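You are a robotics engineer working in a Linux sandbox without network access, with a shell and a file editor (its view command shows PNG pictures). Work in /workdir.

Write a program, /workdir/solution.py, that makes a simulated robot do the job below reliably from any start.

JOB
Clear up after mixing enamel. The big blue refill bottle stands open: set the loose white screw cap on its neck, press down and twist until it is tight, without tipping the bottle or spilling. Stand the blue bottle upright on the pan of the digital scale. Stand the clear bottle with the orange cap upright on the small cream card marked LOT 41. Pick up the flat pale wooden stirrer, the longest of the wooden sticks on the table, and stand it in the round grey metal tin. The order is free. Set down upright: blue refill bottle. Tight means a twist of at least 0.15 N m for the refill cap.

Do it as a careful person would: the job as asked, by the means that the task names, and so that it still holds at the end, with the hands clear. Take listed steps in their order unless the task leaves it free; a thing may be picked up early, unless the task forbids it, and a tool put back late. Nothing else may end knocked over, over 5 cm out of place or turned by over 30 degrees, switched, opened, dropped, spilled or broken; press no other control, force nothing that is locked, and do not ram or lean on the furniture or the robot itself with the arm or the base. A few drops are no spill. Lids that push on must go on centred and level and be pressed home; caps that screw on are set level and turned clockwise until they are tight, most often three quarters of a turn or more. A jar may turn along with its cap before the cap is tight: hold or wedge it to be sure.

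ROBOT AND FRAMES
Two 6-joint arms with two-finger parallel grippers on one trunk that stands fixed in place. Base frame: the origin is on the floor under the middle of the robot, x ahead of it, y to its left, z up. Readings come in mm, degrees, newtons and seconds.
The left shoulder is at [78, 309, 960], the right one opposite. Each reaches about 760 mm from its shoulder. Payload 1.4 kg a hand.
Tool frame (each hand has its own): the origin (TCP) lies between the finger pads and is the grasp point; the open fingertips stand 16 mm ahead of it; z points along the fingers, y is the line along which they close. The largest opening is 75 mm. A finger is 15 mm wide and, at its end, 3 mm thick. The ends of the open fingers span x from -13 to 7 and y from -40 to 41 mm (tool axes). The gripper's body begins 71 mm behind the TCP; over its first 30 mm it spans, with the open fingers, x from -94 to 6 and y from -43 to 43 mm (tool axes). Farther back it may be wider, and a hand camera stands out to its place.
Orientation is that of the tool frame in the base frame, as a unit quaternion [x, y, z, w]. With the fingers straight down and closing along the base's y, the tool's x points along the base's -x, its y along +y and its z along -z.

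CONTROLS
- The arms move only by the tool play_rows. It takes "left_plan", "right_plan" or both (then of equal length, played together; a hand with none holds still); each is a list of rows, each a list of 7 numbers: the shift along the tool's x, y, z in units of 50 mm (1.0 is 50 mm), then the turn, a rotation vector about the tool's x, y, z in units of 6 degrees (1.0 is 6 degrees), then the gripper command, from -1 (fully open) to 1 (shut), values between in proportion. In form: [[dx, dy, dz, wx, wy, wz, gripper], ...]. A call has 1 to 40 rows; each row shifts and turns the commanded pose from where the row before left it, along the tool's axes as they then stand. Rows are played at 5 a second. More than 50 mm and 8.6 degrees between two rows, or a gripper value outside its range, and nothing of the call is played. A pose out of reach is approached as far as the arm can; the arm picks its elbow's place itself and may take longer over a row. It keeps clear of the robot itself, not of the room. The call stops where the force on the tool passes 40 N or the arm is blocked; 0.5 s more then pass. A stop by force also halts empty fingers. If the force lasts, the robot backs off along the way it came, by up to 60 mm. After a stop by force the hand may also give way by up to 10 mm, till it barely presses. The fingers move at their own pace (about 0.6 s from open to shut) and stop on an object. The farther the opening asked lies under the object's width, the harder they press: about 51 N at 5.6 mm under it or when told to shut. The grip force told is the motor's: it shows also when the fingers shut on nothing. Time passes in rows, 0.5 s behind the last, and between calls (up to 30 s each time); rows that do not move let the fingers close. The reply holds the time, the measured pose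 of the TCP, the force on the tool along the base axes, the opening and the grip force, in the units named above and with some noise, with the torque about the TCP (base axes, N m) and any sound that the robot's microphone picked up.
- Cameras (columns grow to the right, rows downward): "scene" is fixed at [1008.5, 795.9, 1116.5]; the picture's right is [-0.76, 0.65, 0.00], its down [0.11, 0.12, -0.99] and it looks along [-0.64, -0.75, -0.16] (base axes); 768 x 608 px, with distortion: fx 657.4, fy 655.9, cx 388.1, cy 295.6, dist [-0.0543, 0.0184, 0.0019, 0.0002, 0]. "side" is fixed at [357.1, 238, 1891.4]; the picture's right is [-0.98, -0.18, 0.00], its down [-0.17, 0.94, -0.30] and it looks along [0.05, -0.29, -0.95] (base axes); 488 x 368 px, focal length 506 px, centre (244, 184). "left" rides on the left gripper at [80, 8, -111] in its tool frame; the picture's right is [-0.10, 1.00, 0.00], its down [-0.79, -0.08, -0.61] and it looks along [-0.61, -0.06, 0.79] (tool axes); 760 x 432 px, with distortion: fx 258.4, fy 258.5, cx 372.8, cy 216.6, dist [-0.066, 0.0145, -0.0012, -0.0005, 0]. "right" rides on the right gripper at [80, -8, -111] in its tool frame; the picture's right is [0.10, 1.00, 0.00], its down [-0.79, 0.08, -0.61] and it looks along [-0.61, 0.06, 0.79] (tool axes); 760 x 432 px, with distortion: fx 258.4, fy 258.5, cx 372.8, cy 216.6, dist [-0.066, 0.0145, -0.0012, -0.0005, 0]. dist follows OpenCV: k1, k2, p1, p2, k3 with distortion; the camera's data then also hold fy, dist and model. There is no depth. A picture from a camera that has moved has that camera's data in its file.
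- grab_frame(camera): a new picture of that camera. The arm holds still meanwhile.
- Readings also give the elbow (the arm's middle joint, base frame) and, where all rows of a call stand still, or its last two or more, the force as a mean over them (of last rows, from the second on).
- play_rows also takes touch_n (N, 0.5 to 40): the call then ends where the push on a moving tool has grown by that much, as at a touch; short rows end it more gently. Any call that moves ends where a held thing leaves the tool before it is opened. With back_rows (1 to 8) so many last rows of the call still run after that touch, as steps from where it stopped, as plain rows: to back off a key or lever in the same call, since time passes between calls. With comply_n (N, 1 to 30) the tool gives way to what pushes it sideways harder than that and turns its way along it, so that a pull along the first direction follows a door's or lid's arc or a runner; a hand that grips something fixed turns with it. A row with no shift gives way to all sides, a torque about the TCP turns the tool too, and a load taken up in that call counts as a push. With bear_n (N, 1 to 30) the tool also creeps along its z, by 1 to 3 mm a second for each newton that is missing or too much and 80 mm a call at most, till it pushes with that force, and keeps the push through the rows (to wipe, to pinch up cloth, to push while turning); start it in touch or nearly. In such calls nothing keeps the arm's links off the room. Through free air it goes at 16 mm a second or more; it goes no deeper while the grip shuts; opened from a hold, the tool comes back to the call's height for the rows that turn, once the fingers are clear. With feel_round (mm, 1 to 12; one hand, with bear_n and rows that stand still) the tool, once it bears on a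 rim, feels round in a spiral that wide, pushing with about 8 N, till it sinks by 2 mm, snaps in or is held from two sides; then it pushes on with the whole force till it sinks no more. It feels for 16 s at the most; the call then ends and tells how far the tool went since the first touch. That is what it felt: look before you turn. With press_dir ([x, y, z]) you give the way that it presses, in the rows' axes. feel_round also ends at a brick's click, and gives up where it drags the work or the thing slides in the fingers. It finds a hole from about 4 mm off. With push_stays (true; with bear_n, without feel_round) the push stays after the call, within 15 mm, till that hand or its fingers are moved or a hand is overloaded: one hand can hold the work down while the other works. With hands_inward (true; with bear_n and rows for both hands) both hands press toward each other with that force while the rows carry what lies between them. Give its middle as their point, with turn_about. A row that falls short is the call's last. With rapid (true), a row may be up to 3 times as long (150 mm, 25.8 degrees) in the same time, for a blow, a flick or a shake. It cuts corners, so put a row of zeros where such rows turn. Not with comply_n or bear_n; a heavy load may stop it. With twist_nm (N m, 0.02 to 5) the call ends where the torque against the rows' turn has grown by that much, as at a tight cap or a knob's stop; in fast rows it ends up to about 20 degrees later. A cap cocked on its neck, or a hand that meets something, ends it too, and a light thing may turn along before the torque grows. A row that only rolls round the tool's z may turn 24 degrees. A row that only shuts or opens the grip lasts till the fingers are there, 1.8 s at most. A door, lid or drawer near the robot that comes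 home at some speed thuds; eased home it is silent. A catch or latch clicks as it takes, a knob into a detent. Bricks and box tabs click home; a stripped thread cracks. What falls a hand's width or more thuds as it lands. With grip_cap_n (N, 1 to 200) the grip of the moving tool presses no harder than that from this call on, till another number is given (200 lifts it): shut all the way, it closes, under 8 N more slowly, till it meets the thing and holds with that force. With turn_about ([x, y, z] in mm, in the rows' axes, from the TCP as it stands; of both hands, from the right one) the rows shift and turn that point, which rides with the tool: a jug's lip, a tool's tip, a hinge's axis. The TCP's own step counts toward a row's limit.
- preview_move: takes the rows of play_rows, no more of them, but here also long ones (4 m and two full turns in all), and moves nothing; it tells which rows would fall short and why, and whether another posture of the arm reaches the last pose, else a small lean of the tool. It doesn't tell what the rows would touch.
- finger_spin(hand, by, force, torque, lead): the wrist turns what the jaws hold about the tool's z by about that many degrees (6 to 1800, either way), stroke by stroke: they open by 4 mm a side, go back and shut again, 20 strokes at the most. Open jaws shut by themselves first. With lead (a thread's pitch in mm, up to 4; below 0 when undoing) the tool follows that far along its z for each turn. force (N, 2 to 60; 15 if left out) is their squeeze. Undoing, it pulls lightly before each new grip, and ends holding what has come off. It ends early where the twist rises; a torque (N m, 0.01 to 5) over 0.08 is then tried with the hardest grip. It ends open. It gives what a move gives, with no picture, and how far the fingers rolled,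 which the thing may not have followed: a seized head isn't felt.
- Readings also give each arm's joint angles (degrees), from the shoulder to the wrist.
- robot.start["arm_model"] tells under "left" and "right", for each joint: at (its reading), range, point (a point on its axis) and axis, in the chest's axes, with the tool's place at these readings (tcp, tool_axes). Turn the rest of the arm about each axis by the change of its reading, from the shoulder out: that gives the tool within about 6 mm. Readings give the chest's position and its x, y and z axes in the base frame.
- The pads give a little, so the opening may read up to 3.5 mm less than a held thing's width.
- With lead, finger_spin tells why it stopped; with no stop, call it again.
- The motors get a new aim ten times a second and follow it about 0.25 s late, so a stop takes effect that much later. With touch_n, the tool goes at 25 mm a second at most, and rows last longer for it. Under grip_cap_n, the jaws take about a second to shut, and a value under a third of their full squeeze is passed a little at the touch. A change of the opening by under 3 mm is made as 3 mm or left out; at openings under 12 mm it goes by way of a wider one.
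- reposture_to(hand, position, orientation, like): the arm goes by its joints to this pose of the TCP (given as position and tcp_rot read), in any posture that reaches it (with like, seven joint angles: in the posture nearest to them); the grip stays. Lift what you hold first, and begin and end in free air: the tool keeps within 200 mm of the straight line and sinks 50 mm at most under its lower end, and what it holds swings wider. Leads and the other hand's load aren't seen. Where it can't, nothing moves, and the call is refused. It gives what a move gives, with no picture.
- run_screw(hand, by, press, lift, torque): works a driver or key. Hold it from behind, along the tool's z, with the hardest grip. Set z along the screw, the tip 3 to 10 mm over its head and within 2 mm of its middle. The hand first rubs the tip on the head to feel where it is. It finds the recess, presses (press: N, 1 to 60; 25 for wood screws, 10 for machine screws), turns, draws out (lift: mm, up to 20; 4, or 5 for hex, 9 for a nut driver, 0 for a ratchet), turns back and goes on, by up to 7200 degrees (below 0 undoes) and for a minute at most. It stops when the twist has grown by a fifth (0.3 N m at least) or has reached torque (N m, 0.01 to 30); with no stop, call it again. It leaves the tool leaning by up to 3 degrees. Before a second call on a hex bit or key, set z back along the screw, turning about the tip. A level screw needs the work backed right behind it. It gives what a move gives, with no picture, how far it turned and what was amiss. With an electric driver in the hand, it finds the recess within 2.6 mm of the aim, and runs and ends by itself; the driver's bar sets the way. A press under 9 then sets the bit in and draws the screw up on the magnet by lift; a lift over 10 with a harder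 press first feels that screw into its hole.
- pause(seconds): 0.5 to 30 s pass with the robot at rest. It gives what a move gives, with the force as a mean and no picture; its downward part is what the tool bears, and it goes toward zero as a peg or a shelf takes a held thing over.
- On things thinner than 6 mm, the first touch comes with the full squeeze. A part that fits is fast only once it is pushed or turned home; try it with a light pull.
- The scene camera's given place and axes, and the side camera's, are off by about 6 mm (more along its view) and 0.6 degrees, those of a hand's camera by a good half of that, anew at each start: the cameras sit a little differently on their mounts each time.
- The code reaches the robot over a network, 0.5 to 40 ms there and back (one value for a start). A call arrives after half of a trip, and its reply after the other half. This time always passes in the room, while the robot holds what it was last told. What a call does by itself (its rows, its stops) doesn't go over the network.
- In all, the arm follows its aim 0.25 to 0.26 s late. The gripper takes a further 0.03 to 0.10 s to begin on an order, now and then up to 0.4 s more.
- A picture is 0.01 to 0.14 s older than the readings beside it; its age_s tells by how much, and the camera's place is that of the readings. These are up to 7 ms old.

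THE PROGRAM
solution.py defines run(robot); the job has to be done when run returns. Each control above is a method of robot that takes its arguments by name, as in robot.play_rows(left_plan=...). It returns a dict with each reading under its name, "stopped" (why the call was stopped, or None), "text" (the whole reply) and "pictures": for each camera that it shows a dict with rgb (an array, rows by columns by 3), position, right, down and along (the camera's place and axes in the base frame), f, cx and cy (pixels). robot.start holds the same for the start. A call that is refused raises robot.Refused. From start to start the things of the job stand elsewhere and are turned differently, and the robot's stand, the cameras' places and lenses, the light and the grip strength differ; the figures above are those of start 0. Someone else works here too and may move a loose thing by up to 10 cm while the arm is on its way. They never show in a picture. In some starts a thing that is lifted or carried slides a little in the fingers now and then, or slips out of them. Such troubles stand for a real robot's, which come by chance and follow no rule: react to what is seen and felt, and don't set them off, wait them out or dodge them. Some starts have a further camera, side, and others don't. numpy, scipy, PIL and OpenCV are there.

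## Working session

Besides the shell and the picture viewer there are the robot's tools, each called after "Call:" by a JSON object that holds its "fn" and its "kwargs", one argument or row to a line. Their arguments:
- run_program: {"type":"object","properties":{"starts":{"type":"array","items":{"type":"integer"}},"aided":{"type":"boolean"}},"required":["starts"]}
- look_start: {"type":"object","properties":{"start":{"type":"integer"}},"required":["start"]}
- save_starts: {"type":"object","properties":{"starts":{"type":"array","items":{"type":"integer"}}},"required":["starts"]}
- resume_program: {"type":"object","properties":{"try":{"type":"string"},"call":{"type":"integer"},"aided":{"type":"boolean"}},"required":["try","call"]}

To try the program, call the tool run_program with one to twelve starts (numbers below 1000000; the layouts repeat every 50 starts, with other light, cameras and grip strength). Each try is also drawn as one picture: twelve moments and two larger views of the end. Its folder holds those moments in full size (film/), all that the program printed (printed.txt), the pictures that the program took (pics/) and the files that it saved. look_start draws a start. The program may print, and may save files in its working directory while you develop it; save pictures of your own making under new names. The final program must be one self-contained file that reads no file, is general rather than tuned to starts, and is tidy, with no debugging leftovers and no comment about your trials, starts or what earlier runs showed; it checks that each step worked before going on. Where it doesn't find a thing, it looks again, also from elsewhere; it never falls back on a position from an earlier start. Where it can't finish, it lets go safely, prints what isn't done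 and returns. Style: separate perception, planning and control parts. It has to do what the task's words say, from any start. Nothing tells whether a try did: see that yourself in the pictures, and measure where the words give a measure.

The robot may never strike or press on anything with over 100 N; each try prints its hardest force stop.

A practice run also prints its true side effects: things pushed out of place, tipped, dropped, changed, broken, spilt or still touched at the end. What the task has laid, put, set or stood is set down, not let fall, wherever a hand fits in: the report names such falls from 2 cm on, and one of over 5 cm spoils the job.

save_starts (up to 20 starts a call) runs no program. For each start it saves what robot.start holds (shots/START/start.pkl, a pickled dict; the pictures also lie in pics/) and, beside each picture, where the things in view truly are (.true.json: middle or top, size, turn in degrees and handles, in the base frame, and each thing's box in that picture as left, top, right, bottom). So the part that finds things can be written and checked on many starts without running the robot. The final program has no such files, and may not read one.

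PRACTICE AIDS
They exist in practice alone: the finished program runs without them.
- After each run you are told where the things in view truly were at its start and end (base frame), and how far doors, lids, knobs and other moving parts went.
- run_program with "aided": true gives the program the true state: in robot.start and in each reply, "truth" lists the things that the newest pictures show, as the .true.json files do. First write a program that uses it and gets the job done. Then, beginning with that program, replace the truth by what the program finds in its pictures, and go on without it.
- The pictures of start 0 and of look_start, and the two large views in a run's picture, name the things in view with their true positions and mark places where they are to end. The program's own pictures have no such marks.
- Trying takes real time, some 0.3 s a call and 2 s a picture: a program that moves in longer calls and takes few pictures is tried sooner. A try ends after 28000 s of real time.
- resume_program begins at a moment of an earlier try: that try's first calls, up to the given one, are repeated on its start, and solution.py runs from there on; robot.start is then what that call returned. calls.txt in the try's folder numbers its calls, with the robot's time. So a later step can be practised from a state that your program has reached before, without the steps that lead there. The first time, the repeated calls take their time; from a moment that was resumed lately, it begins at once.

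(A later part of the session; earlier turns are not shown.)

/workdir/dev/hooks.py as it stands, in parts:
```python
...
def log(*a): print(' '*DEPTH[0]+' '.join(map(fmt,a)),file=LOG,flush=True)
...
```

```bash
cd /workdir && cat src/50_control.py src/60_scout.py
```

```text
# ======================================================================================
# Control: one hand, moved in true poses
# ======================================================================================

class Rig:
    """The robot with its newest readings, its two hands and their calibration."""

    def __init__(self, robot):
        self.robot, self.readings = robot, robot.start
        chest = np.array(robot.start["chest position"])
        arms = {side: Arm(robot.start["arm_model"][side], chest) for side in SIDES}
        self.hands = {side: Hand(self, side, arms[side]) for side in SIDES}
        pictures = robot.start["pictures"]
        self.fixed_cameras = {name: View(picture).pose for name, picture in pictures.items() if name not in SIDES}
        views = [View(pictures[side], side, hand.angles) for side, hand in self.hands.items()]
        self.calibration = Calibration(arms, views)

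    def call(self, control, **arguments):
        try:
            reply = getattr(self.robot, control)(**arguments)
        except self.robot.Refused as refusal:
            raise Setback(f"{control} was refused: {refusal}") from None
        if "left_position" in reply:
            self.readings = reply
        return reply

    def look(self, camera):
        """A new view, with what the robot's own arms hide masked out."""
        picture = self.call("grab_frame", camera=camera)["pictures"][camera]
        own = self.hands.get(camera)
        view = View(picture, camera, own.angles) if own else View(picture)
        if own:
            view.pose = self.calibration.camera(camera, own.angles)
            margin = 20 if self.calibration.map_points is None else 4
            for corners in gripper_hulls(own.opening):
                view.cover(place(own.pose, corners), margin)
        else:
            view.pose = self.fixed_cameras[camera]
        for hand in self.hands.values():
            if hand is not own:
                view.cover_balls(*hand.balls(hand.angles, load=NO_LOAD))
        if own and self.calibration.map_points is not None:
            self.calibration.locate(view)
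        return view


class Hand:
    """One arm. Its `angles` are as read; its poses are true ones, by the calibration."""

    def __init__(self, rig, side, arm):
        self.rig, self.side, self.arm = rig, side, arm
        self.command = -1.0
        self.shape = self.held = None

    def reading(self, name):
        return self.rig.readings[f"{self.side}_{name}"]

    @property
    def angles(self):
        return self.arm.angles(self.reading("joint angles"))

    @property
    def opening(self):
        return self.reading("gripper_width")

    @property
    def holding(self):
        return [self.shape.name] if self.shape else []

    def grips(self, shape):
        """Whether the fingers stand as far apart as they do on this thing."""
        least, most = GRIPS[shape.name].widths
        return least < self.opening < most

    @property
    def load(self):
        return self.shape.balls(self.held) if self.shape else NO_LOAD

    def error(self, angles):
        return self.rig.calibration.error(self.side, angles)

    @property
    def pose(self):
        angles = self.angles
        rounding = place(self.arm.stand, self.reading("position") - self.arm.base) - self.arm.forward(angles)[:3, 3]
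        return shift(*rounding) @ self.pose_at(angles)

    def pose_at(self, angles):
        return self.arm.forward(angles + self.error(angles))

    def angles_for(self, poses):
        true = self.arm.backward(poses)
        return true - self.error(true - self.error(true))

    def balls(self, angles, opening=None, load=None):
        fingers = gripper_balls(self.opening if opening is None else opening)
        tool_balls = np.vstack([fingers, self.load if load is None else load])
        return arm_balls(self.arm, angles + self.error(angles), tool_balls)

    def play(self, steps, **options):
        """Play steps (shift and rotation vector each) from the commanded pose on."""
        rows = [[*map(float, step / spread(50, 6)), self.command] for step in steps]
        for k in range(0, len(rows), 40):
            reply = self.rig.call("play_rows", **{f"{self.side}_plan": rows[k:k + 40]}, **options)
            if self.shape and not self.grips(self.shape):
                raise Setback(f"the {self.shape.name} has slipped out of the fingers")
            if reply["stopped"]:
                raise Setback(f"the {self.side} arm was stopped: {reply['stopped']}")
            short = re.search(r"short by ([\d.]+) mm and ([\d.]+) degrees", reply["text"])
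            if short and (float(short[1]) > 3 or float(short[2]) > 7):
                raise Shortfall(f"the {self.side} arm fell {short.group()}")

    def spaced(self, path, pace):
        """Angles along a fine path, up to `pace` mm apart and closer at its ends."""
        poses = self.arm.forward(path)
        steps = gap(poses[:-1], poses[1:])
        effort = np.max([norm(steps[:, :3], axis=1), degrees(norm(steps[:, 3:], axis=1)) * 5,
                         degrees(np.abs(np.diff(path, axis=0)).max(1)) * 3], axis=0)
        done = np.concatenate([[0], np.cumsum(effort + 1e-6)])
        count = int(np.ceil(done[-1] / pace))
        sizes = np.minimum(1, np.minimum(np.arange(count + 2) + 1, count + 2 - np.arange(count + 2)) / 3)
        marks = np.concatenate([[0], np.cumsum(sizes) / sizes.sum()]) if count > 1 else np.array([0.0, 1.0])
        return np.array([np.interp(marks * done[-1], done, joint) for joint in path.T]).T

    def follow(self, path, pace=30.0):
        """Go along a fine path of angles, easing in and out, at up to `pace` mm a row."""
        poses = self.arm.forward(self.spaced(path, pace))
        self.play(gap(poses[:-1], poses[1:]))

    def convey(self, poses):
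        """Carry a thing through true poses step by step, so that a slip is felt before it is dragged over."""
        for here, ahead in zip(poses, poses[1:]):
            self.slide(here, raised(ahead, 0.4 * (here[2, 3] - self.pose[2, 3])), 30.0)

    def swing_to(self, target):
        self.follow(np.linspace(self.angles, self.angles_for(target), 40))

    def slide(self, start, end, pace=15.0):
        """Command the straight way between two true poses, wherever the tool has got to."""
        self.follow(self.angles_for(straight(start, end, 24)), pace)

    def rise(self, height):
        self.slide(self.pose, raised(self.pose, height))

    def move_to(self, target, within=2.5):
        """Go straight to a true pose and work off what friction leaves, down to `within` mm."""
        self.slide(self.pose, target)
        added = np.zeros(6)
        for _ in range(6):
            miss = gap(self.pose, target)
            if norm(miss[:3]) < within and degrees(norm(miss[3:])) < 0.7 * within:
                break
            self.slide(self.pose, self.pose @ nudge(0.8 * miss))
            added += 0.8 * miss
        if norm(gap(self.pose, target)[:3]) > within + 6:
            self.slide(self.pose, self.pose @ nudge(-added))
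            raise Setback(f"the {self.side} hand does not get where it should")

    def lower(self, target, expected=2.0):
        """Sink through a true pose in small steps till the hand is borne; returns how far above it that is.

        Friction also holds the arm up for some steps, so a halt above the `expected` height has to last longer.
        """
        lowest, stalled = np.inf, []
        while (height := self.pose[2, 3] - target[2, 3]) > -25:
            if height < lowest - 1.8:
                lowest, stalled = height, []
            elif len(stalled) >= (4 if height < expected or self.reading("wrist_force")[2] > 7 else 12):
                self.slide(self.pose, self.pose @ nudge(-np.sum(stalled[1:], 0)))
                return min(height, self.pose[2, 3] - target[2, 3])
            miss = gap(self.pose, raised(target, height))
            ahead = raised(self.pose @ nudge(0.6 * miss * (norm(miss[:3]) > 0.4)), -3.0)
            stalled.append(gap(self.pose, ahead))
            self.slide(self.pose, ahead)
        raise Setback("nothing bears the hand where it should")

    def rest(self, rows=2):
        self.play(np.zeros((rows, 6)))

    def open_to(self, width):
        self.command = 1 - 2 * width / FULL_OPENING
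        self.shape = self.held = None
        self.play(np.zeros((1, 6)))

    def shut(self, shape, force):
        """Close the fingers on a thing."""
        self.command = 1.0
        self.play(np.zeros((1, 6)), grip_cap_n=force)
        self.rest()
        if not self.grips(shape):
            raise Setback(f"the fingers missed the {shape.name}")
# ======================================================================================
# Control: taking the cameras where they are needed
# ======================================================================================

REST = (-45, 220, 3, 0, 260)
TOUR = np.array([(-55, 200, -3, 0, 250), (-60, 300, 3, -20, 260), (-25, 330, 10, 30, 240), (5, 280, -3, 0, 240),
                 (8, 440, 25, -30, 240), (25, 340, 0, 50, 205), (32, 500, 35, 20, 260), (52, 350, -2, -35, 210)])
TOUR_CHANGES = ((0, 0, 0, 0, 0), (8, -15, 3, 25, 10), (4, 20, 6, -25, 5))


def station(hand, inward, reach, tilt, roll, height):
    """A tool pose over the table, mirrored for the two arms (degrees and mm)."""
    sign = 1 if hand.side == "right" else -1
    azimuth = radians(sign * inward)
    point = at_height(hand.arm.base[:2] + reach * heading(azimuth), TABLE_GUESS + height)
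    return aim(point, azimuth, radians(tilt)) @ pose(turn(2, radians(sign * roll)), np.zeros(3))


class Scout:
    """Surveys the table, and keeps what the bench knows of the things up to date."""

    def __init__(self, rig):
        self.rig, self.hands = rig, list(rig.hands.values())
        self.tour_changes = cycle(TOUR_CHANGES)
        for hand in self.hands:
            hand.swing_to(station(hand, *REST))
        views = self.tour() + self.overview()
        try:
            rig.calibration.fit(views)
        except Setback:
            views += self.tour()
            rig.calibration.fit(views)
        rig.fixed_cameras.update(zip(rig.fixed_cameras, [view.pose for view in views if not view.side]))
        self.bench = bench = Bench(views, rig.calibration.table, [hand.arm.base for hand in self.hands])
        self.planner = Planner(rig.hands, bench)
        for shape in (SCALE, OPEN_BOTTLE, HARDENER, TIN, CAP, CARD, STIRRER):
            self.spot(shape, views, bench.top)
        bench.map_clutter()

    def free_hands(self):
        return [hand for hand in self.hands if hand.command < 1]

    def tour(self):
        """Views of the whole table by both hands, from other places than the last time."""
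        stops, views = TOUR + next(self.tour_changes), []
        for hand in self.hands:
            for stop in stops:
                with suppress(Shortfall):
                    hand.swing_to(station(hand, *stop))
                hand.rest()
                views.append(self.rig.look(hand.side))
            hand.swing_to(station(hand, *REST))
        return views

    def overview(self):
        return [self.rig.look(camera) for camera in self.rig.fixed_cameras]

    def go(self, hand, target, within=4.0):
        hand.follow(self.planner.travel(hand, target), 22.0 if hand.shape else 30.0)
        hand.move_to(target, within)

    def withdraw(self, hand):
        rest = station(hand, *REST)
        if norm(gap(hand.pose, rest)[:3]) > 30:
            try:
                path = self.planner.travel(hand, rest)
            except Setback:
                hand.rise(max(rest[2, 3] - 60 - hand.pose[2, 3], 10))
                path = np.linspace(hand.angles, hand.angles_for(rest), 40)
            hand.follow(path)

    def watch(self, hand, point, tilt=15.0, toward=None, skip=0):
        """A view of a point from where this hand sees it well; `skip` passes over the best places."""
        for target in self.planner.viewpoints(hand, point, tilt, toward)[skip:skip + 4]:
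            with suppress(Setback):
                path = self.planner.travel(hand, target)
                break
        else:
            return []
        with suppress(Shortfall):
            hand.follow(path)
        hand.rest()
        return [self.rig.look(hand.side)]

    def views_of(self, point):
        """Views of a point by the free hands, each from another place and taken only when it is asked for."""
        free = sorted(self.free_hands(), key=lambda hand: norm(hand.arm.base - point))
        for skip, hand in product((0, 8), free):
            yield from self.watch(hand, point, skip=skip)

    def spot(self, shape, views, region, count=8, least_clarity=0.0):
        """Note where these views show a thing within a region; tells whether they do."""
        bench = self.bench
        levels = [bench.level] + [level for *_, level in bench.supports(shape)]
        if shape.name in bench.places:
            levels.sort(key=lambda level: abs(level - bench.where(shape)[2, 3]))
        for level in levels:
            unscreened = [view.without(bench.screens(shape, level)) for view in views]
            frame = find(shape, unscreened, level, region, count, least_clarity)
            if frame is not None and bench.ground(shape, frame[:2, 3]) == level:
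                bench.note(shape, toward_display(frame, views) if shape is SCALE else frame)
                return True
        return False

    def confirm(self, shape, views):
        """Correct a thing's place by its outline; returns how clearly the views show it there, or zero."""
        frame, clarity, seen = fit_standing(shape, views, self.bench.where(shape))
        if clarity < CLEAR or seen < 0.4:
            return 0.0
        self.bench.note(shape, frame)
        return clarity

    def sight(self, shape, views):
        """Note where these views show a thing, at its last place or near it; tells whether they do."""
        clarity = self.confirm(shape, views)
        last = self.bench.where(shape)
        if not self.spot(shape, views, around(last[:2, 3], 125), 3, max(1.25 * clarity, CLEAR)):
            return clarity > 0
        if last[:3, 0] @ self.bench.where(shape)[:3, 0] < 0:
            self.bench.note(shape, half_turned(self.bench.where(shape)))
        return True

    def inspect(self, shape, views=()):
        """Note where a thing is now: by the given views, else from near its last place, else from all over.

        Returns the views that showed it.
        """
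        views, free = list(views), self.free_hands()
        if views and self.sight(shape, views):
            return views
        if shape.name in self.bench.places:
            for view in self.views_of(self.bench.where(shape)[:3, 3] + shape.height / 2 * UP):
                views.append(view)
                if self.sight(shape, views):
                    return views
        for hand in sorted(free, key=lambda hand: -hand.pose[2, 3]):
            self.withdraw(hand)
        views = self.overview() + (self.tour() if len(free) == 2 else [])
        if not self.spot(shape, views, self.bench.top):
            raise Setback(f"the {shape.name} was not found")
        return views

    def check_held(self, hand, views):
        """Note it if a held thing has slid in the fingers and mask it out in these views; returns how far it sank."""
        shape, believed = hand.shape, hand.pose @ hand.held
        frame, clarity = fit_held(shape, views, believed)
        moved = norm(place(frame, shape.points) - place(believed, shape.points), axis=1).max()
        if clarity > CLEAR and moved > GRIPS[shape.name].slack:
            hand.held = inverse(hand.pose) @ frame
        for view in views:
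            view.cover(place(hand.pose @ hand.held, shape.points), 1)
        return (believed - hand.pose @ hand.held)[2, 3]

    def cap_on_neck(self, spans):
        """The pose of the cap on the bottle's neck, as both hands see it."""
        views = [self.rig.look(hand.side) for hand in self.hands]
        return fit_outline(CAP, views, self.bench.where(BOTTLE) @ shift(z=SEAT_HEIGHT - 1), spans)[0]

    def stirrer_stands(self, views):
        """Note whether the stirrer stands in the tin, by these views or else by closer ones, and tell it."""
        tin = self.bench.where(TIN)
        views = chain(views, self.views_of(tin[:3, 3] + STANDING_STIRRER.height * UP))
        stands = any(stick_contrast(view, tin) > 0.3 for view in views)
        if stands:
            self.bench.note(STANDING_STIRRER, tin)
        elif self.bench.places.get(STIRRER.name, [None])[0] is STANDING_STIRRER:
            self.bench.forget(STIRRER)
        return stands

    def in_place(self, shape):
        """Whether a new look shows a thing standing where it is to stand in the end."""
        base, _, tolerance = GOALS[shape.name]
        if shape is STIRRER:
            return self.stirrer_stands(self.inspect(TIN))
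        views = self.inspect(shape)
        self.sight(base, [view.without([place(self.bench.where(shape), shape.points)]) for view in views])
        return norm(self.bench.where(shape)[:3, 3] - self.bench.goal(shape)) < tolerance
```

```bash
cd /workdir && python3 dev/rv.py 033_start3343 37 38 && cat src/30_things.py
```

```text
# ======================================================================================
# Perception: the things, found by their colour and then fitted by their outline
# ======================================================================================

EDGE_REACH = 80
CLEAR = 0.2
NECK_HEIGHT = 133.0


def rings(*profile):
    """Corner points of a round convex part, from pairs of radius and height."""
    rim = heading(np.linspace(0, 2 * np.pi, 48, endpoint=False))
    return np.vstack([at_height(radius * rim, z) for radius, z in profile])


def slab(length, width, corner, *heights):
    """Corner points of a box with rounded upright edges."""
    rim = heading((np.arange(32) + 0.5) * np.pi / 16)
    xy = np.sign(rim) * (np.array([length, width]) / 2 - corner) + corner * rim
    return np.vstack([at_height(xy, z) for z in heights])


def ramp(value, low, high):
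    return np.clip((value - low) / (high - low), 0, 1)


def blueness(red, green, blue):
    return ramp((blue - np.maximum(red, green)) / (blue + 15), 0.15, 0.35)


def orangeness(red, green, blue):
    hue = (green - blue) / np.maximum(red - blue, 1)
    return ramp((red - blue) / (red + 15), 0.45, 0.6) * ramp(hue, 0.08, 0.18) * ramp(hue, 0.68, 0.55)


def whiteness(red, green, blue):
    return np.log(np.minimum(np.minimum(red, green), blue) + 10)


def creaminess(red, green, blue):
    return np.log(red + green + 20)


def woodiness(red, green, blue):
    hue = (green - blue) / np.maximum(red - blue, 1)
    return ramp((red - blue) / (red + 15), 0.15, 0.4) * ramp(hue, 0.35, 0.5) * np.log(np.maximum(red + green, 80) / 80)


def greenness(red, green, blue):
    return (2 * green - red - blue) / (green + 15)


def darkness(red, green, blue):
    return -np.log(np.maximum(np.maximum(red, green), blue) + 10)


def smoothness(red, green, blue):
    grey = np.log(red + green + blue + 30)
    specks = cv2.GaussianBlur(grey, (0, 0), 1.0) - cv2.GaussianBlur(grey, (0, 0), 2.2)
    return ramp(cv2.blur(np.abs(specks), (5, 5)), 0.016, 0.004)


class Shape:
    """A kind of thing; its frame has its origin in the middle of its foot.

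    `parts` are convex, the lowest first. `slices` are level cuts through it that show its
    `tint` by at least `contrast` more than what lies around them. That contrast, times the
    clarity of the outline, has to reach `likeness`. It is looked for at so many `yaws`.
    """

    def __init__(self, name, parts, tint, slices, contrast, likeness=0.08, yaws=1):
        self.name, self.parts, self.tint, self.slices = name, parts, tint, slices
        self.contrast, self.likeness, self.yaws = contrast, likeness, yaws
        self.points = np.vstack(parts)
        self.height = self.points[:, 2].max()
        self.radius = norm(self.points[:, :2], axis=1).max()
        self.spans = np.array([7, 7, 0, 0, 0, radians(6) * (yaws > 1)])

    def distance(self, frame, points):
        """How far points are from the upright cylinder or box that holds the thing."""
        local = (points - frame[:3, 3]) @ frame[:3, :3]
        if self.yaws == 1:
            aside = np.hypot(local[..., 0], local[..., 1]) - self.radius
        else:
            aside = (np.abs(local[..., :2]) - self.points[:, :2].max(0)).max(-1)
        above = local[..., 2] - self.height
        return np.where((aside > 0) & (above > 0), np.hypot(aside, above), np.maximum(aside, above))

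    def balls(self, frame):
        """Balls (x, y, z, radius) along the thing's longest axis."""
        if self.yaws == 1:
            radius, ends = self.radius, np.outer([self.radius, self.height - self.radius], UP)
        else:
            radius, ends = self.points[:, 1].max(), self.points[:, 0].max() * np.array([[-1, 0, 0], [1, 0, 0]])
        ends = ends if self.height > self.radius or self.yaws > 1 else np.outer([8, 8], UP)
        centres = np.linspace(*ends, 1 + int(norm(ends[1] - ends[0]) / 15))
        return np.column_stack([place(frame, centres), np.full(len(centres), radius)])

    def outline(self, view, frame):
        """Own points on the visible outline, their pixels and the outward normals there."""
        found, covers = [], []
        for part in self.parts[::-1]:
            pixels = view.project(place(frame, part))
            order = cv2.convexHull(pixels, returnPoints=False)[:, 0]
            order = np.append(order, order[0])
            along = np.concatenate([[0], np.cumsum(norm(np.diff(part[order], axis=0), axis=1))])
            marks = np.arange(0, along[-1], max(along[-1] / 90, 2.0))
            points, ahead = (np.transpose([np.interp(marks + lead, along, c) for c in part[order].T])
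                             for lead in (0.0, 0.2))
            here = view.project(place(frame, points))
            tangents = unit(view.project(place(frame, ahead)) - here + 1e-9)
            free = [all(cv2.pointPolygonTest(cover, tuple(map(float, p)), True) < -1 for cover in covers) for p in here]
            found.append(np.hstack([points, here, tangents[:, ::-1] * [1, -1]])[free])
            covers.append(pixels[order])
        return np.split(np.vstack(found), [3, 5], axis=1)


BOTTLE_PARTS = [rings((24, 0), (28, 4.5), (28, 94.5), (14, 115.5)), rings((15, 115.5), (15, 117))]
BOTTLE_SLICES = [rings((26, 3)), rings((27, 92))]
OPEN_BOTTLE = Shape("blue bottle", BOTTLE_PARTS + [rings((11.7, 117), (11.7, 133)), rings((10.3, 133))],
                    blueness, BOTTLE_SLICES, 0.18)
BOTTLE = Shape("blue bottle", BOTTLE_PARTS + [rings((15, 120), (15, 136))], blueness, BOTTLE_SLICES, 0.18)
CAP = Shape("white cap", [rings((15, 0.5), (15, 16)), rings((15, 16))], whiteness, [rings((15, 16))], 0.25, 0.135)
HARDENER_PARTS = [rings((17.5, 4), (19, 7), (19, 74.5), (11, 92)), rings((13.3, 92.5), (13.3, 110.7))]
HARDENER = Shape("clear bottle", HARDENER_PARTS, orangeness, [rings((13.5, 110)), rings((13.5, 98))], 0.3)
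TIN = Shape("tin", [rings((25.7, 0), (25.7, 70)), rings((24.4, 70))], darkness, [rings((25, 70))], 0.3)
CARD = Shape("card", [slab(130, 90, 0.1, 0.5)], creaminess, [slab(130, 90, 0.1, 0.5)], 0.15, 0.16, yaws=24)
SCALE = Shape("scale", [slab(220, 169, 21, 17.5)], smoothness, [slab(212, 162, 20, 18)], 0.3, yaws=24)
STIRRER = Shape("stirrer", [slab(139, 8.2, 0.1, 2.5, 3.5)], woodiness, [slab(140, 9, 0.1, 3)], 0.25, 0.16, yaws=60)
STANDING_STIRRER = Shape("stirrer", [rings((48, 0), (48, 125))], woodiness, [], 0.25)


def level_picture(views, tint, grid, z):
    """The views' mean tint on the level z, and where any of them shows it."""
    total, weight = np.zeros(grid.shape, np.float32), np.zeros(grid.shape, np.float32)
    coarse = Grid(grid.low + 1.5 * grid.cell, grid.xy(grid.shape) + 2 * grid.cell, 4 * grid.cell)
    points = at_height(coarse.points(), z)
    for view in views:
        offsets = points - view.eye
        steep = -offsets[..., 2] / norm(offsets, axis=-1)
        worth = ramp(steep, 0.3, 0.55) * (place(inverse(view.pose), points)[..., 2] > 30) / norm(offsets, axis=-1)
        fine = cv2.resize(np.dstack([view.project(points), worth]).astype(np.float32), None, fx=4, fy=4)
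        fine = fine[:grid.shape[0], :grid.shape[1]]
        pixels = np.ascontiguousarray(fine[..., :2])
        worth = fine[..., 2] * cv2.remap(view.open, pixels, None, cv2.INTER_NEAREST)
        total += worth * cv2.remap(view.tinted(tint), pixels, None, cv2.INTER_LINEAR)
        weight += worth
    return total / np.maximum(weight, 1e-6), (weight > 1e-3).astype(np.float32)


def candidates(shape, views, level, region, count):
    """The poses in a convex region at which the shape's slices stand out most, with their contrast."""
    margin = shape.radius + 15
    grid = Grid(region.min(0) - margin, region.max(0) + margin, np.clip(shape.radius / 25, 2.0, 4.0))
    half = int(margin / grid.cell)
    patch = Grid([-half * grid.cell] * 2, [(half + 0.5) * grid.cell] * 2, grid.cell)
    band = cv2.getStructuringElement(cv2.MORPH_ELLIPSE, (9, 9))
    yaws = np.arange(shape.yaws) * np.pi / shape.yaws
    scores = np.zeros((shape.yaws,) + grid.shape, np.float32)
    for cut in shape.slices:
        tint, shown = level_picture(views, shape.tint, grid, level + cut[0, 2])
        for k, yaw in enumerate(yaws):
            inner = patch.filled(cut @ turn(2, yaw).T)
            outer = cv2.dilate(inner, band) - inner
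            inner = cv2.erode(inner, np.ones((3, 3))) if inner.sum() > 500 else inner
            kernels = inner / inner.sum(), outer / outer.sum()
            shares = [np.maximum(cv2.filter2D(shown, -1, kernel), 1e-3) for kernel in kernels]
            within, without = (cv2.filter2D(tint * shown, -1, kernel) / share for kernel, share in zip(kernels, shares))
            scores[k] += (within - without) * shares[0] ** 0.4 * (np.minimum(*shares) > 0.4) / len(shape.slices)
    best, found = scores.max(0) * grid.filled(region), []
    while len(found) < count and best.max() > shape.contrast:
        row, column = np.unravel_index(best.argmax(), best.shape)
        frame = pose(turn(2, yaws[scores[:, row, column].argmax()]), at_height(grid.xy([row, column]), level))
        found.append((frame, float(best[row, column])))
        cv2.circle(best, (int(column), int(row)), int(max(30, shape.radius / 2) / grid.cell), 0, -1)
    return found


def edge_profiles(shape, view, frame, spans):
    """Edge strength across the outline, and how each outline point moves with the thing."""
    points, pixels, normals = shape.outline(view, frame)
    moved = view.project(place(frame @ nudge(0.01 * np.diag(spans)), points))
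    slopes = ((moved - pixels) * normals).sum(-1).T / 0.01
    across = pixels[:, None] + normals[:, None] * (np.arange(-EDGE_REACH - 1, EDGE_REACH + 2)[:, None] / 2)
    across = across.astype(np.float32)
    colours = cv2.remap(view.log_colours, across, None, cv2.INTER_LINEAR, borderMode=cv2.BORDER_REPLICATE)
    shown = cv2.remap(view.open, across, None, cv2.INTER_NEAREST) > 0
    steps = norm(colours[:, 2:] - colours[:, :-2], axis=-1)
    strength = np.where(shown[:, 1:-1], steps / (steps + 0.12), 0.25)
    usable = shown[:, EDGE_REACH - 3:EDGE_REACH + 6].all(1)
    return strength[usable].astype(np.float32), slopes[usable], len(points)


def fit_outline(shape, views, frame, spans):
    """Shift and turn a thing within `spans` till its outline lies on the pictures' edges.

    Returns its pose, how clearly the edges stand out there and how many outlines' worth was seen.
    """
    if not views:
        return frame, 0.0, 0.0
    trials = np.random.default_rng(0).uniform(-1, 1, (900, 6)) * (np.asarray(spans) > 0)
    trials[0] = 0
    spacing = 2 / len(trials) ** (1 / np.count_nonzero(spans))
    for part in (1.0, 0.5, 0.25, 0.1, 0.04):
        seen = [edge_profiles(shape, view, frame, part * spans) for view in views]
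        strength, slopes = (np.vstack([one[k] for one in seen]) for k in (0, 1))
        if len(strength) < 12:
            return frame, 0.0, 0.0
        blur = max(0.5, 0.5 * spacing * float(np.median(norm(slopes, axis=1))))
        smooth = cv2.GaussianBlur(strength, (2 * int(3 * blur) + 1, 1), blur)
        places = np.clip(EDGE_REACH + 2 * trials @ slopes.T, 0, 2 * EDGE_REACH).astype(np.float32)
        rows = np.broadcast_to(np.arange(len(slopes), dtype=np.float32), places.shape)
        scores = cv2.remap(smooth, places, np.ascontiguousarray(rows), cv2.INTER_LINEAR).mean(1)
        frame = frame @ nudge(trials[scores.argmax()] * part * spans)
    beside = np.median(strength[:, EDGE_REACH - 30:EDGE_REACH + 31].mean(0))
    return frame, float(scores.max() - beside), sum(len(one[0]) / one[2] for one in seen)


def fit_held(shape, views, frame):
    """The pose of a thing that may have slid or swung between the fingers, and how clearly it shows.

    The less it has to have moved, the likelier a pose is; and it does not slide upward.
    """
    freedoms = [(8, 1, 8, 0, swing, 0) for swing in (0, radians(8))]
    best, most = (frame, 0.0), 0.0
    for drop, spans in [(0, (1.5, 1, 1.5, 0, 0, 0)), *product((0, 14), freedoms)]:
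        found, clarity, _ = fit_outline(shape, views, shift(z=-drop) @ frame, np.array(spans))
        moves = place(found, shape.points) - place(frame, shape.points)
        worth = clarity - 0.005 * norm(moves[:, :2], axis=1).max()
        if worth > 1.1 * most and moves[:, 2].mean() < 3.5:
            best, most = (found, clarity), worth
    return best


def best_views(shape, views, frame, count=5):
    """The views that show most of a thing, nearest first."""
    points = place(frame, shape.points[::4])
    worth = [view.sample(points)[1].mean() ** 2 * (view.focal[0] / norm(view.eye - points.mean(0))) for view in views]
    return [views[k] for k in np.argsort(worth)[::-1][:count] if worth[k] > 0.35 * max(worth) > 0]


def around(xy, radius):
    return np.asarray(xy)[:2] + rings((radius, 0))[:, :2]


def fit_standing(shape, views, frame):
    return fit_outline(shape, best_views(shape, views, frame), frame, shape.spans)


def find(shape, views, level, region, count=8, least_clarity=0.0):
    """The pose of the thing that stands or lies at this level in a convex region, or None."""
    best, most = None, shape.likeness
    for frame, contrast in candidates(shape, views, level, region, count):
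        frame, clarity, _ = fit_standing(shape, views, frame)
        if clarity * contrast > most and clarity > least_clarity:
            best, most = frame, clarity * contrast
    return best


def half_turned(frame):
    return frame @ pose(turn(2, np.pi), np.zeros(3))


def toward_display(scale, views):
    """The scale's pose, turned so that its x axis points to the end with the greenish display."""
    display = at_height(np.transpose(combinations(np.arange(78, 95, 4), np.arange(-24, 25, 4))), SCALE.height)
    ends, green = (scale, half_turned(scale)), []
    for end in ends:
        samples = [view.sample(place(end, display), view.tinted(greenness)) for view in best_views(SCALE, views, scale)]
        green.append(np.median(np.concatenate([[0]] + [values[shown] for values, shown in samples])))
    return ends[int(np.argmax(green))]


def neck_covered(views, bottle):
    """Whether the cap hides the blue neck in these views."""
    points = place(bottle, np.transpose(combinations([-4, 0, 4], [-4, 0, 4], [126, 129, 132])))
    samples = [view.sample(points, view.tinted(blueness)) for view in views]
    blue = np.concatenate([values[shown] for values, shown in samples])
    return len(blue) > 0 and blue.mean() < 0.5


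def stick_contrast(view, tin):
    """How well a wooden stick that leans out of the tin stands out in this view."""
    toward, lean = combinations(radians(np.arange(0, 360, 3)), radians([18, 23, 28, 33]))
    along = at_height(heading(toward) * np.sin(lean)[:, None], np.cos(lean))
    rim = tin[:3, 3] + at_height(22 * heading(toward), TIN.height)
    points = rim[:, None] + along[:, None] * np.arange(-9, 56, 3)[:, None]
    aside = 10 * unit(np.cross(points - view.eye, along[:, None]))
    wood, shown = view.sample(np.array([points, points + aside, points - aside]), view.tinted(woodiness))
    step = np.where(shown.all(0), wood[0] - wood[1:].max(0), 0)
    return float(np.max(step.sum(1) / np.maximum(shown.all(0).sum(1), 8)))
```

View /workdir/view/a.png

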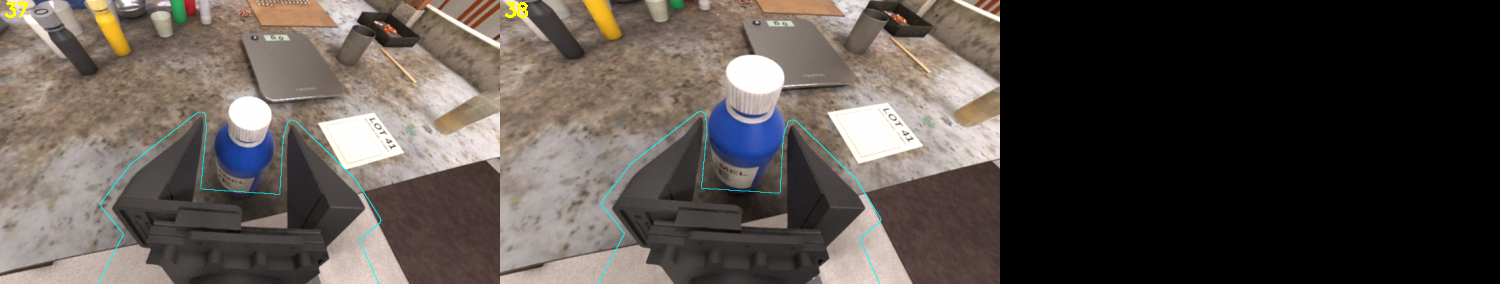

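```bash
cd /workdir && cat > dev/confstat.py <<'E'
import glob,re,sys,collections
import numpy as np
def nums(s): return [float(x) for x in re.findall(r'-?\d+\.?\d*',s)]
R=collections.defaultdict(list)
for d in sorted(glob.glob('runs/02[6-9]*')+glob.glob('runs/03*')):
    try: L=open(d+'/log.txt').read().splitlines()
    except FileNotFoundError: continue
    k=None
    for i,l in enumerate(L):
        s=l.strip()
        if s.startswith('> close_in'):
            k=0; hold='hold_bottle' in ''.join(L[max(0,i-6):i]) or ' 8' in '' 
            m=re.findall(r'<([^>]*)>',s[1:]); a,b=nums(m[0]),nums(m[1]); hold=abs(a[0]-b[0])<.01 and abs(b[2]-a[2]-80)<.1
        elif s.startswith('< close_in') or s.startswith('> inspect'): k=None
        elif k is not None and s.startswith('fit'):
            name=s.split(' (')[0][4:]; c=nums(s.split('>')[-1].split('TRUE')[0]); b=nums(re.findall(r'<([^>]*)>',s.replace('->',''))[1])
            t=nums(s.split('TRUE')[1])[:2] if 'TRUE' in s else b[:2]
            R[(name,hold,k)].append((c[0],c[1],np.hypot(b[0]-t[0],b[1]-t[1]),d[5:])); k+=1
for key,v in sorted(R.items()):
    ok=[x for x in v if x[2]<8]; bad=[x for x in v if x[2]>=8]
    print(key,len(ok),np.percentile([x[0] for x in ok],[0,5,25,50]).round(2),'seen',min(x[1] for x in ok),'bad',[(x[0],round(x[2])) for x in bad])
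E
python3 dev/confstat.py
```

```text
('blue bottle', False, 0) 88 [0.3  0.34 0.38 0.41] seen 1.0 bad [(0.42, 9), (0.38, 10), (0.45, 9), (0.38, 10), (0.34, 9), (0.44, 12), (0.37, 11)]
('blue bottle', False, 1) 88 [0.24 0.27 0.32 0.36] seen 1.0 bad [(0.4, 9), (0.34, 9), (0.41, 9), (0.34, 9), (0.33, 10), (0.42, 12), (0.34, 12)]
('blue bottle', False, 2) 88 [0.2  0.25 0.32 0.35] seen 0.41 bad [(0.38, 9), (0.38, 9), (0.37, 10), (0.38, 9), (0.33, 10), (0.35, 12), (0.34, 12)]
('blue bottle', True, 0) 48 [0.34 0.36 0.37 0.39] seen 0.74 bad [(0.39, 9), (0.37, 10), (0.35, 11), (0.41, 12)]
('blue bottle', True, 1) 47 [0.27 0.27 0.29 0.31] seen 0.87 bad [(0.3, 12), (0.3, 12), (0.29, 9), (0.3, 9), (0.34, 13)]
('blue bottle', True, 2) 48 [0.18 0.2  0.22 0.24] seen 0.9 bad [(0.23, 9), (0.22, 9), (0.21, 11), (0.26, 16)]
('clear bottle', False, 0) 45 [0.26 0.29 0.34 0.36] seen 1.0 bad [(0.44, 10), (0.42, 9), (0.31, 12)]
('clear bottle', False, 1) 45 [0.28 0.3  0.36 0.39] seen 1.0 bad [(0.39, 10), (0.4, 10), (0.35, 12)]
('clear bottle', False, 2) 45 [0.23 0.25 0.29 0.33] seen 0.75 bad [(0.3, 10), (0.28, 10), (0.31, 11)]
('stirrer', False, 0) 62 [0.37 0.39 0.43 0.45] seen 0.71 bad [(0.46, 9), (0.52, 8), (0.52, 8), (0.51, 9), (0.52, 9), (0.45, 9), (0.42, 11), (0.43, 9), (0.51, 9), (0.44, 8), (0.16, 19), (0.49, 11), (0.56, 11)]
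('stirrer', False, 1) 57 [0.36 0.38 0.41 0.45] seen 0.69 bad [(0.46, 9), (0.51, 8), (0.52, 8), (0.52, 9), (0.52, 9), (0.02, 90), (0.07, 85), (0.46, 9), (0.41, 11), (0.03, 60), (0.44, 9), (0.54, 9), (0.44, 8), (0.03, 93), (0.04, 59), (0.48, 12), (0.57, 11)]
('stirrer', False, 2) 57 [0.32 0.36 0.4  0.43] seen 0.71 bad [(0.48, 9), (0.45, 9), (0.44, 8), (0.45, 9), (0.46, 9), (0.47, 8), (0.4, 9), (0.49, 9), (0.52, 9), (0.44, 8), (0.51, 12), (0.5, 11)]
('white cap', False, 0) 45 [0.41 0.48 0.51 0.54] seen 1.0 bad [(0.5, 9), (0.5, 9), (0.51, 10), (0.53, 12)]
('white cap', False, 1) 45 [0.4  0.48 0.5  0.52] seen 1.0 bad [(0.5, 9), (0.5, 9), (0.5, 10), (0.53, 12)]
('white cap', False, 2) 45 [0.21 0.47 0.5  0.53] seen 1.0 bad [(0.5, 9), (0.51, 9), (0.5, 10), (0.53, 12)]
```

```bash
cd /workdir && awk '/> put_away blue/{f=1} f{print} /> review/{if(f) exit}' runs/033_start3343/log.txt | cut -c1-230 | head -90; grep SHORT runs/033_start3343/log.txt | cut -c1-500
```

```text
> put_away blue bottle #461 t599 c55
 > inspect scale #461 t599 c55
  > watch right [631.3 -19.8 769. ] #461 t599 c55
   look right v81 
  < watch = (v81) 
  fit scale (v81) <631.3 -19.8 760.2|0.0 0.0 y0> -> <631.6 -20.0 760.2|0.0 0.0 y-0> 0.29 0.92 TRUE [612.0, -20.0, 778.0] tilt None yaw 90.0
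 < inspect = (v81) 
 > stand blue bottle f scale #464 t605 c55
  > pick blue bottle f #464 t605 c55
   > withdraw left #464 t605 c55
   < open_to 75 = None <516.1 -79.0 955.8|32.6 15.1 y-155> F[-6, -3, -2] M[0.05, -0.04, 0.01] w74.8/0
   > close_in right blue bottle <408.1 129.9 840.2|23.9 30.0 y-129> <365.6 77.4 920.6|23.9 30.0 y-129> #465 t606 c55
    < move_to <365.6 77.4 920.6|23.9 30.0 y-129> 4.00 = None <365.1 77.2 919.3|24.0 29.9 y-129> F[2, 3, 2] M[-0.07, 0.09, -0.01] w74.8/0
    look right v82 
    fit blue bottle (v82) <408.1 129.9 760.2|0.0 0.0 y-26> -> <404.0 131.2 760.2|0.0 0.0 y-26> 0.32 1.00 TRUE [403.0, 131.0, 826.0] tilt 0 yaw 180.0
    < move_to <387.0 110.2 872.4|23.9 30.0 y-129> 2.00 = None <386.4 111.6 871.7|23.8 29.9 y-129> F[1, -1, 1] M[-0.11, 0.07, 0.08] w74.8/0
    look right v83 
    fit blue bottle (v83) <404.0 131.2 760.2|0.0 0.0 y-26> -> <403.7 130.8 760.2|0.0 0.0 y-26> 0.28 1.00 TRUE [403.0, 131.0, 826.0] tilt 0 yaw 180.0
    < move_to <403.7 130.8 840.2|23.9 30.0 y-129> 1.00 = None <403.6 130.7 840.4|23.9 30.0 y-129> F[-2, -1, 0] M[-0.04, 0.07, -0.04] w74.8/0
    look right v84 
    fit blue bottle (v84) <403.7 130.8 760.2|0.0 0.0 y-26> -> <403.4 130.0 760.2|0.0 0.0 y-26> 0.27 0.67 TRUE [403.0, 131.0, 826.0] tilt 0 yaw 180.0
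   < close_in = True 
   < shut blue bottle 28 = None <404.1 132.7 840.3|24.1 30.3 y-129> F[-2, -3, 1] M[-0.04, -0.1, 0.0] w54.5/29
   < move_to <404.1 132.7 860.3|24.1 30.3 y-129> 4.00 = None <402.9 132.8 861.6|24.0 30.3 y-129> F[8, 9, -4] M[-0.08, 0.14, 0.04] w54.5/29
  < pick = (right <408.1 129.9 840.2|23.9 30.0 y-129> [613.6 -20.  778.2] 4.37) 
  > carry right [613.6 -20.  778.2] #480 t623 c56
   slide <403.8 132.4 861.6|24.0 30.3 y-129> F[3, 5, -5] M[-0.06, 0.03, 0.0] w54.5/29 
   look right v85  TRUE [401.0, 131.0, 846.0] tilt 1 yaw -180.0
   held blue bottle (v85) <402.2 130.2 781.4|0.1 0.1 y51> -> <401.1 130.4 780.8|0.1 0.1 y51> 0.23 (0.23 0.22 0.26 0.22 0.22) TRUE [401.0, 131.0, 846.0] tilt 1 yaw -180.0
   carried right 21 21 21 26 <432.7 112.0 866.0|26.2 28.8 y-133> F[5, 5, -4] M[-0.05, 0.09, 0.07] w54.5/29
   look right v86  TRUE [430.0, 111.0, 851.0] tilt 1 yaw 177.0
   held blue bottle (v86) <430.7 110.4 785.4|-0.0 -0.3 y47> -> <430.2 110.5 785.2|-0.0 -0.3 y47> 0.24 (0.24 0.23 0.27 0.21 0.21) TRUE [430.0, 111.0, 851.0] tilt 1 yaw 177.0
   carried right 28 31 26 28 <464.8 88.9 868.5|28.1 27.0 y-138> F[-3, -2, -4] M[0.06, -0.03, 0.02] w54.5/29
   look right v87  TRUE [461.0, 89.0, 854.0] tilt 1 yaw 173.0
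   held blue bottle (v87) <462.7 89.2 788.9|0.1 -0.8 y43> -> <463.1 90.4 788.8|-2.8 -3.5 y43> 0.32 (0.25 0.25 0.32 0.22 0.24) TRUE [461.0, 89.0, 854.0] tilt 1 yaw 173.0
   slide <465.4 90.0 870.2|28.3 27.2 y-138> F[-4, -3, -4] M[0.05, -0.05, -0.02] w54.5/29 
   carried right 33 40 40 45 <501.9 64.7 885.5|30.8 25.4 y-142> F[-7, -5, -4] M[0.03, -0.06, 0.03] w54.5/29
   look right v88  TRUE [499.0, 64.0, 872.0] tilt 2 yaw 168.0
   held blue bottle (v88) <501.5 66.8 805.5|-3.6 -4.2 y39> -> <501.8 66.6 805.6|-3.6 -4.2 y39> 0.32 (0.32 0.32 0.28 0.22 0.24) TRUE [499.0, 64.0, 872.0] tilt 2 yaw 168.0
   carried right 38 41 38 39 <543.0 35.6 879.5|32.6 22.9 y-147> F[-12, -8, -4] M[0.04, -0.09, 0.09] w54.5/29
   look right v89  TRUE [540.0, 35.0, 865.0] tilt 2 yaw 164.0
   held blue bottle (v89) <541.7 36.9 800.2|-3.5 -3.9 y34> -> <542.2 37.6 800.2|-3.5 -3.9 y34> 0.30 (0.30 0.29 0.23 0.23 0.24) TRUE [540.0, 35.0, 865.0] tilt 2 yaw 164.0
   carried right 39 39 39 38 <584.8 8.2 878.4|34.3 20.4 y-152> F[-11, -6, -4] M[0.06, -0.07, 0.01] w54.5/29
   look right v90  TRUE [581.0, 8.0, 863.0] tilt 3 yaw 159.0
   held blue bottle (v90) <583.0 11.3 798.1|-3.6 -3.8 y30> -> <583.7 11.5 798.0|-3.6 -3.8 y30> 0.24 (0.24 0.24 0.22 0.22 0.22) TRUE [581.0, 8.0, 863.0] tilt 3 yaw 159.0
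   carried right 39 37 39 37 <613.2 -11.7 877.7|35.3 18.7 y-155> F[-5, -2, -4] M[-0.02, -0.04, 0.02] w54.5/29
   < move_to <615.8 -18.8 878.4|35.3 17.1 y-153> = None <616.1 -19.3 878.1|35.1 17.6 y-154> F[-4, 0, -3] M[0.06, 0.02, -0.04] w54.5/30
  > watch left [613.6 -20.  808.2] 30.00 2.04 #513 t644 c58
   look left v91  TRUE [612.0, -20.0, 863.0] tilt 1 yaw 156.0
  < watch = (v91) 
  look right v92  TRUE [612.0, -20.0, 863.0] tilt 1 yaw 156.0
  held blue bottle (v91 v92) <614.4 -19.4 797.4|-3.3 -2.3 y27> -> <614.8 -18.3 797.4|-3.3 -2.3 y27> 0.27 (0.27 0.27 0.27 0.23 0.24) TRUE [612.0, -20.0, 863.0] tilt 1 yaw 156.0
  > inspect scale (v91 v92) #517 t650 c58
   fit scale (v91 v92) <631.6 -20.0 760.2|0.0 0.0 y-0> -> <631.1 -19.1 760.2|0.0 0.0 y-0> 0.20 1.31 TRUE [612.0, -20.0, 778.0] tilt None yaw 90.0
   find scale (v91 v92) <631.4 -19.1 760.2|0.0 0.0 y-0> clar (0.20) contr (0.60) TRUE [612.0, -20.0, 778.0] tilt None yaw 90.0
  < inspect = (v91 v92) 
  > withdraw left #517 t650 c59
  > set_down right <613.6 -20.0 778.2|0.0 0.0 y27> #518 t655 c59
   ! move_to the right hand does not get where it should
  ! set_down the right hand does not get where it should
 ! stand the right hand does not get where it should
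! put_away the right hand does not get where it should
> recover #526 t668 c59
 slide <221.5 455.4 1016.3|3.0 1.7 y-136> F[2, 0, 0] M[-0.03, -0.04, 0.0] w43.5/0 | <598.1 -29.8 858.9|32.6 15.7 y-153> F[2, 2, -3] M[0.07, -0.09, 0.03] w54.3/29
 > withdraw left #527 t668 c59
 > put_back right #527 t668 c59
  slide <591.1 -32.9 861.9|30.8 14.9 y-153> F[-1, -1, -6] M[0.08, -0.03, 0.02] w54.3/28 
  > carry right [403.4 130.  760.2] () #528 t670 c59
   slide <592.0 -32.4 885.2|32.1 15.5 y-153> F[2, 0, -5] M[0.02, -0.1, -0.02] w54.3/28 
   look right v93  TRUE [588.0, -34.0, 870.0] tilt 1 yaw 157.0
   held blue bottle (v93) <585.8 -35.9 804.4|-0.0 0.2 y27> -> <588.2 -34.6 804.6|-0.0 0.2 y27> 0.35 (0.35 0.35 0.35 0.24 0.25) TRUE [588.0, -34.0, 870.0] tilt 1 yaw 157.0
   carried right 51 49 48 47 <565.0 -10.5 886.9|31.2 17.0 y-150> F[2, 1, -4] M[-0.03, -0.03, 0.0] w54.3/28
   look right v94  TRUE [562.0, -13.0, 873.0] tilt 0 yaw 160.0
   held blue bottle (v94) <560.1 -14.5 807.7|-0.3 0.2 y30> -> <562.3 -13.2 807.6|-0.3 0.2 y30> 0.30 (0.30 0.29 0.25 0.30 0.24) TRUE [562.0, -13.0, 873.0] tilt 0 yaw 160.0
   carried right 48 48 47 47 <529.7 23.0 886.7|29.7 19.2 y-145> F[10, 6, -3] M[-0.04, 0.06, -0.03] w54.3/28
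   look right v95  TRUE [526.0, 22.0, 872.0] tilt 1 yaw 165.0
   held blue bottle (v95) <524.1 18.6 806.3|-0.5 0.8 y35> -> <526.1 20.5 806.2|-0.5 0.8 y35> 0.28 (0.28 0.28 0.25 0.24 0.24) TRUE [526.0, 22.0, 872.0] tilt 1 yaw 165.0
   carried right 45 46 46 46 <494.0 55.9 886.4|28.1 21.7 y-140> F[3, 2, -3] M[-0.03, -0.05, 0.07] w54.3/28
   look right v96  TRUE [491.0, 55.0, 873.0] tilt 1 yaw 170.0
   held blue bottle (v96) <489.6 50.9 806.0|-0.9 0.7 y40> -> <491.5 52.7 806.7|-0.9 0.7 y40> 0.36 (0.36 0.36 0.36 0.16 0.27) TRUE [491.0, 55.0, 873.0] tilt 1 yaw 170.0
   carried right 46 47 46 46 <457.8 89.1 886.0|25.7 24.0 y-134> F[2, 1, -5] M[0.01, -0.02, -0.04] w54.3/28
   look right v97  TRUE [454.0, 88.0, 873.0] tilt 1 yaw 175.0
   held blue bottle (v97) <453.7 84.3 806.9|-1.1 0.9 y45> -> <455.5 86.2 806.8|-1.1 0.9 y45> 0.31 (0.31 0.31 0.32 0.25 0.25) TRUE [454.0, 88.0, 873.0] tilt 1 yaw 175.0
   carried right 47 47 47 47 <420.8 123.2 886.7|23.7 26.2 y-129> F[0, 0, -3] M[0.02, 0.01, 0.07] w54.3/28
   look right v98  TRUE [418.0, 121.0, 873.0] tilt 1 yaw -180.0
   held blue bottle (v98) <418.2 116.8 807.6|-1.5 1.0 y50> -> <419.8 118.5 807.3|-1.5 1.0 y50> 0.24 (0.24 0.23 0.24 0.20 0.23) TRUE [418.0, 121.0, 873.0] tilt 1 yaw -180.0
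   carried right 47 47 34 26 <416.3 132.5 866.2|23.9 27.6 y-127> F[1, 0, 0] M[-0.08, 0.08, -0.01] w54.3/28
   < move_to <408.2 135.0 860.1|21.7 27.8 y-129> = None <408.5 134.9 858.1|21.7 27.7 y-128> F[-3, -4, -4] M[0.02, -0.09, 0.01] w54.3/28
  > set_down right <403.4 130.0 760.2|0.0 0.0 y52> #562 t693 c61
   < move_to <408.2 135.1 856.1|21.6 27.8 y-128> = None <408.4 135.0 857.7|21.3 27.8 y-129> F[-2, -2, -1] M[-0.08, -0.01, 0.01] w54.3/28
     SHORT (right hand out of reach, approached as far as the arm can: row 1 (row 1: the arm can't take that pose from this posture; short by 0.0 mm and 3.0 degrees))
```

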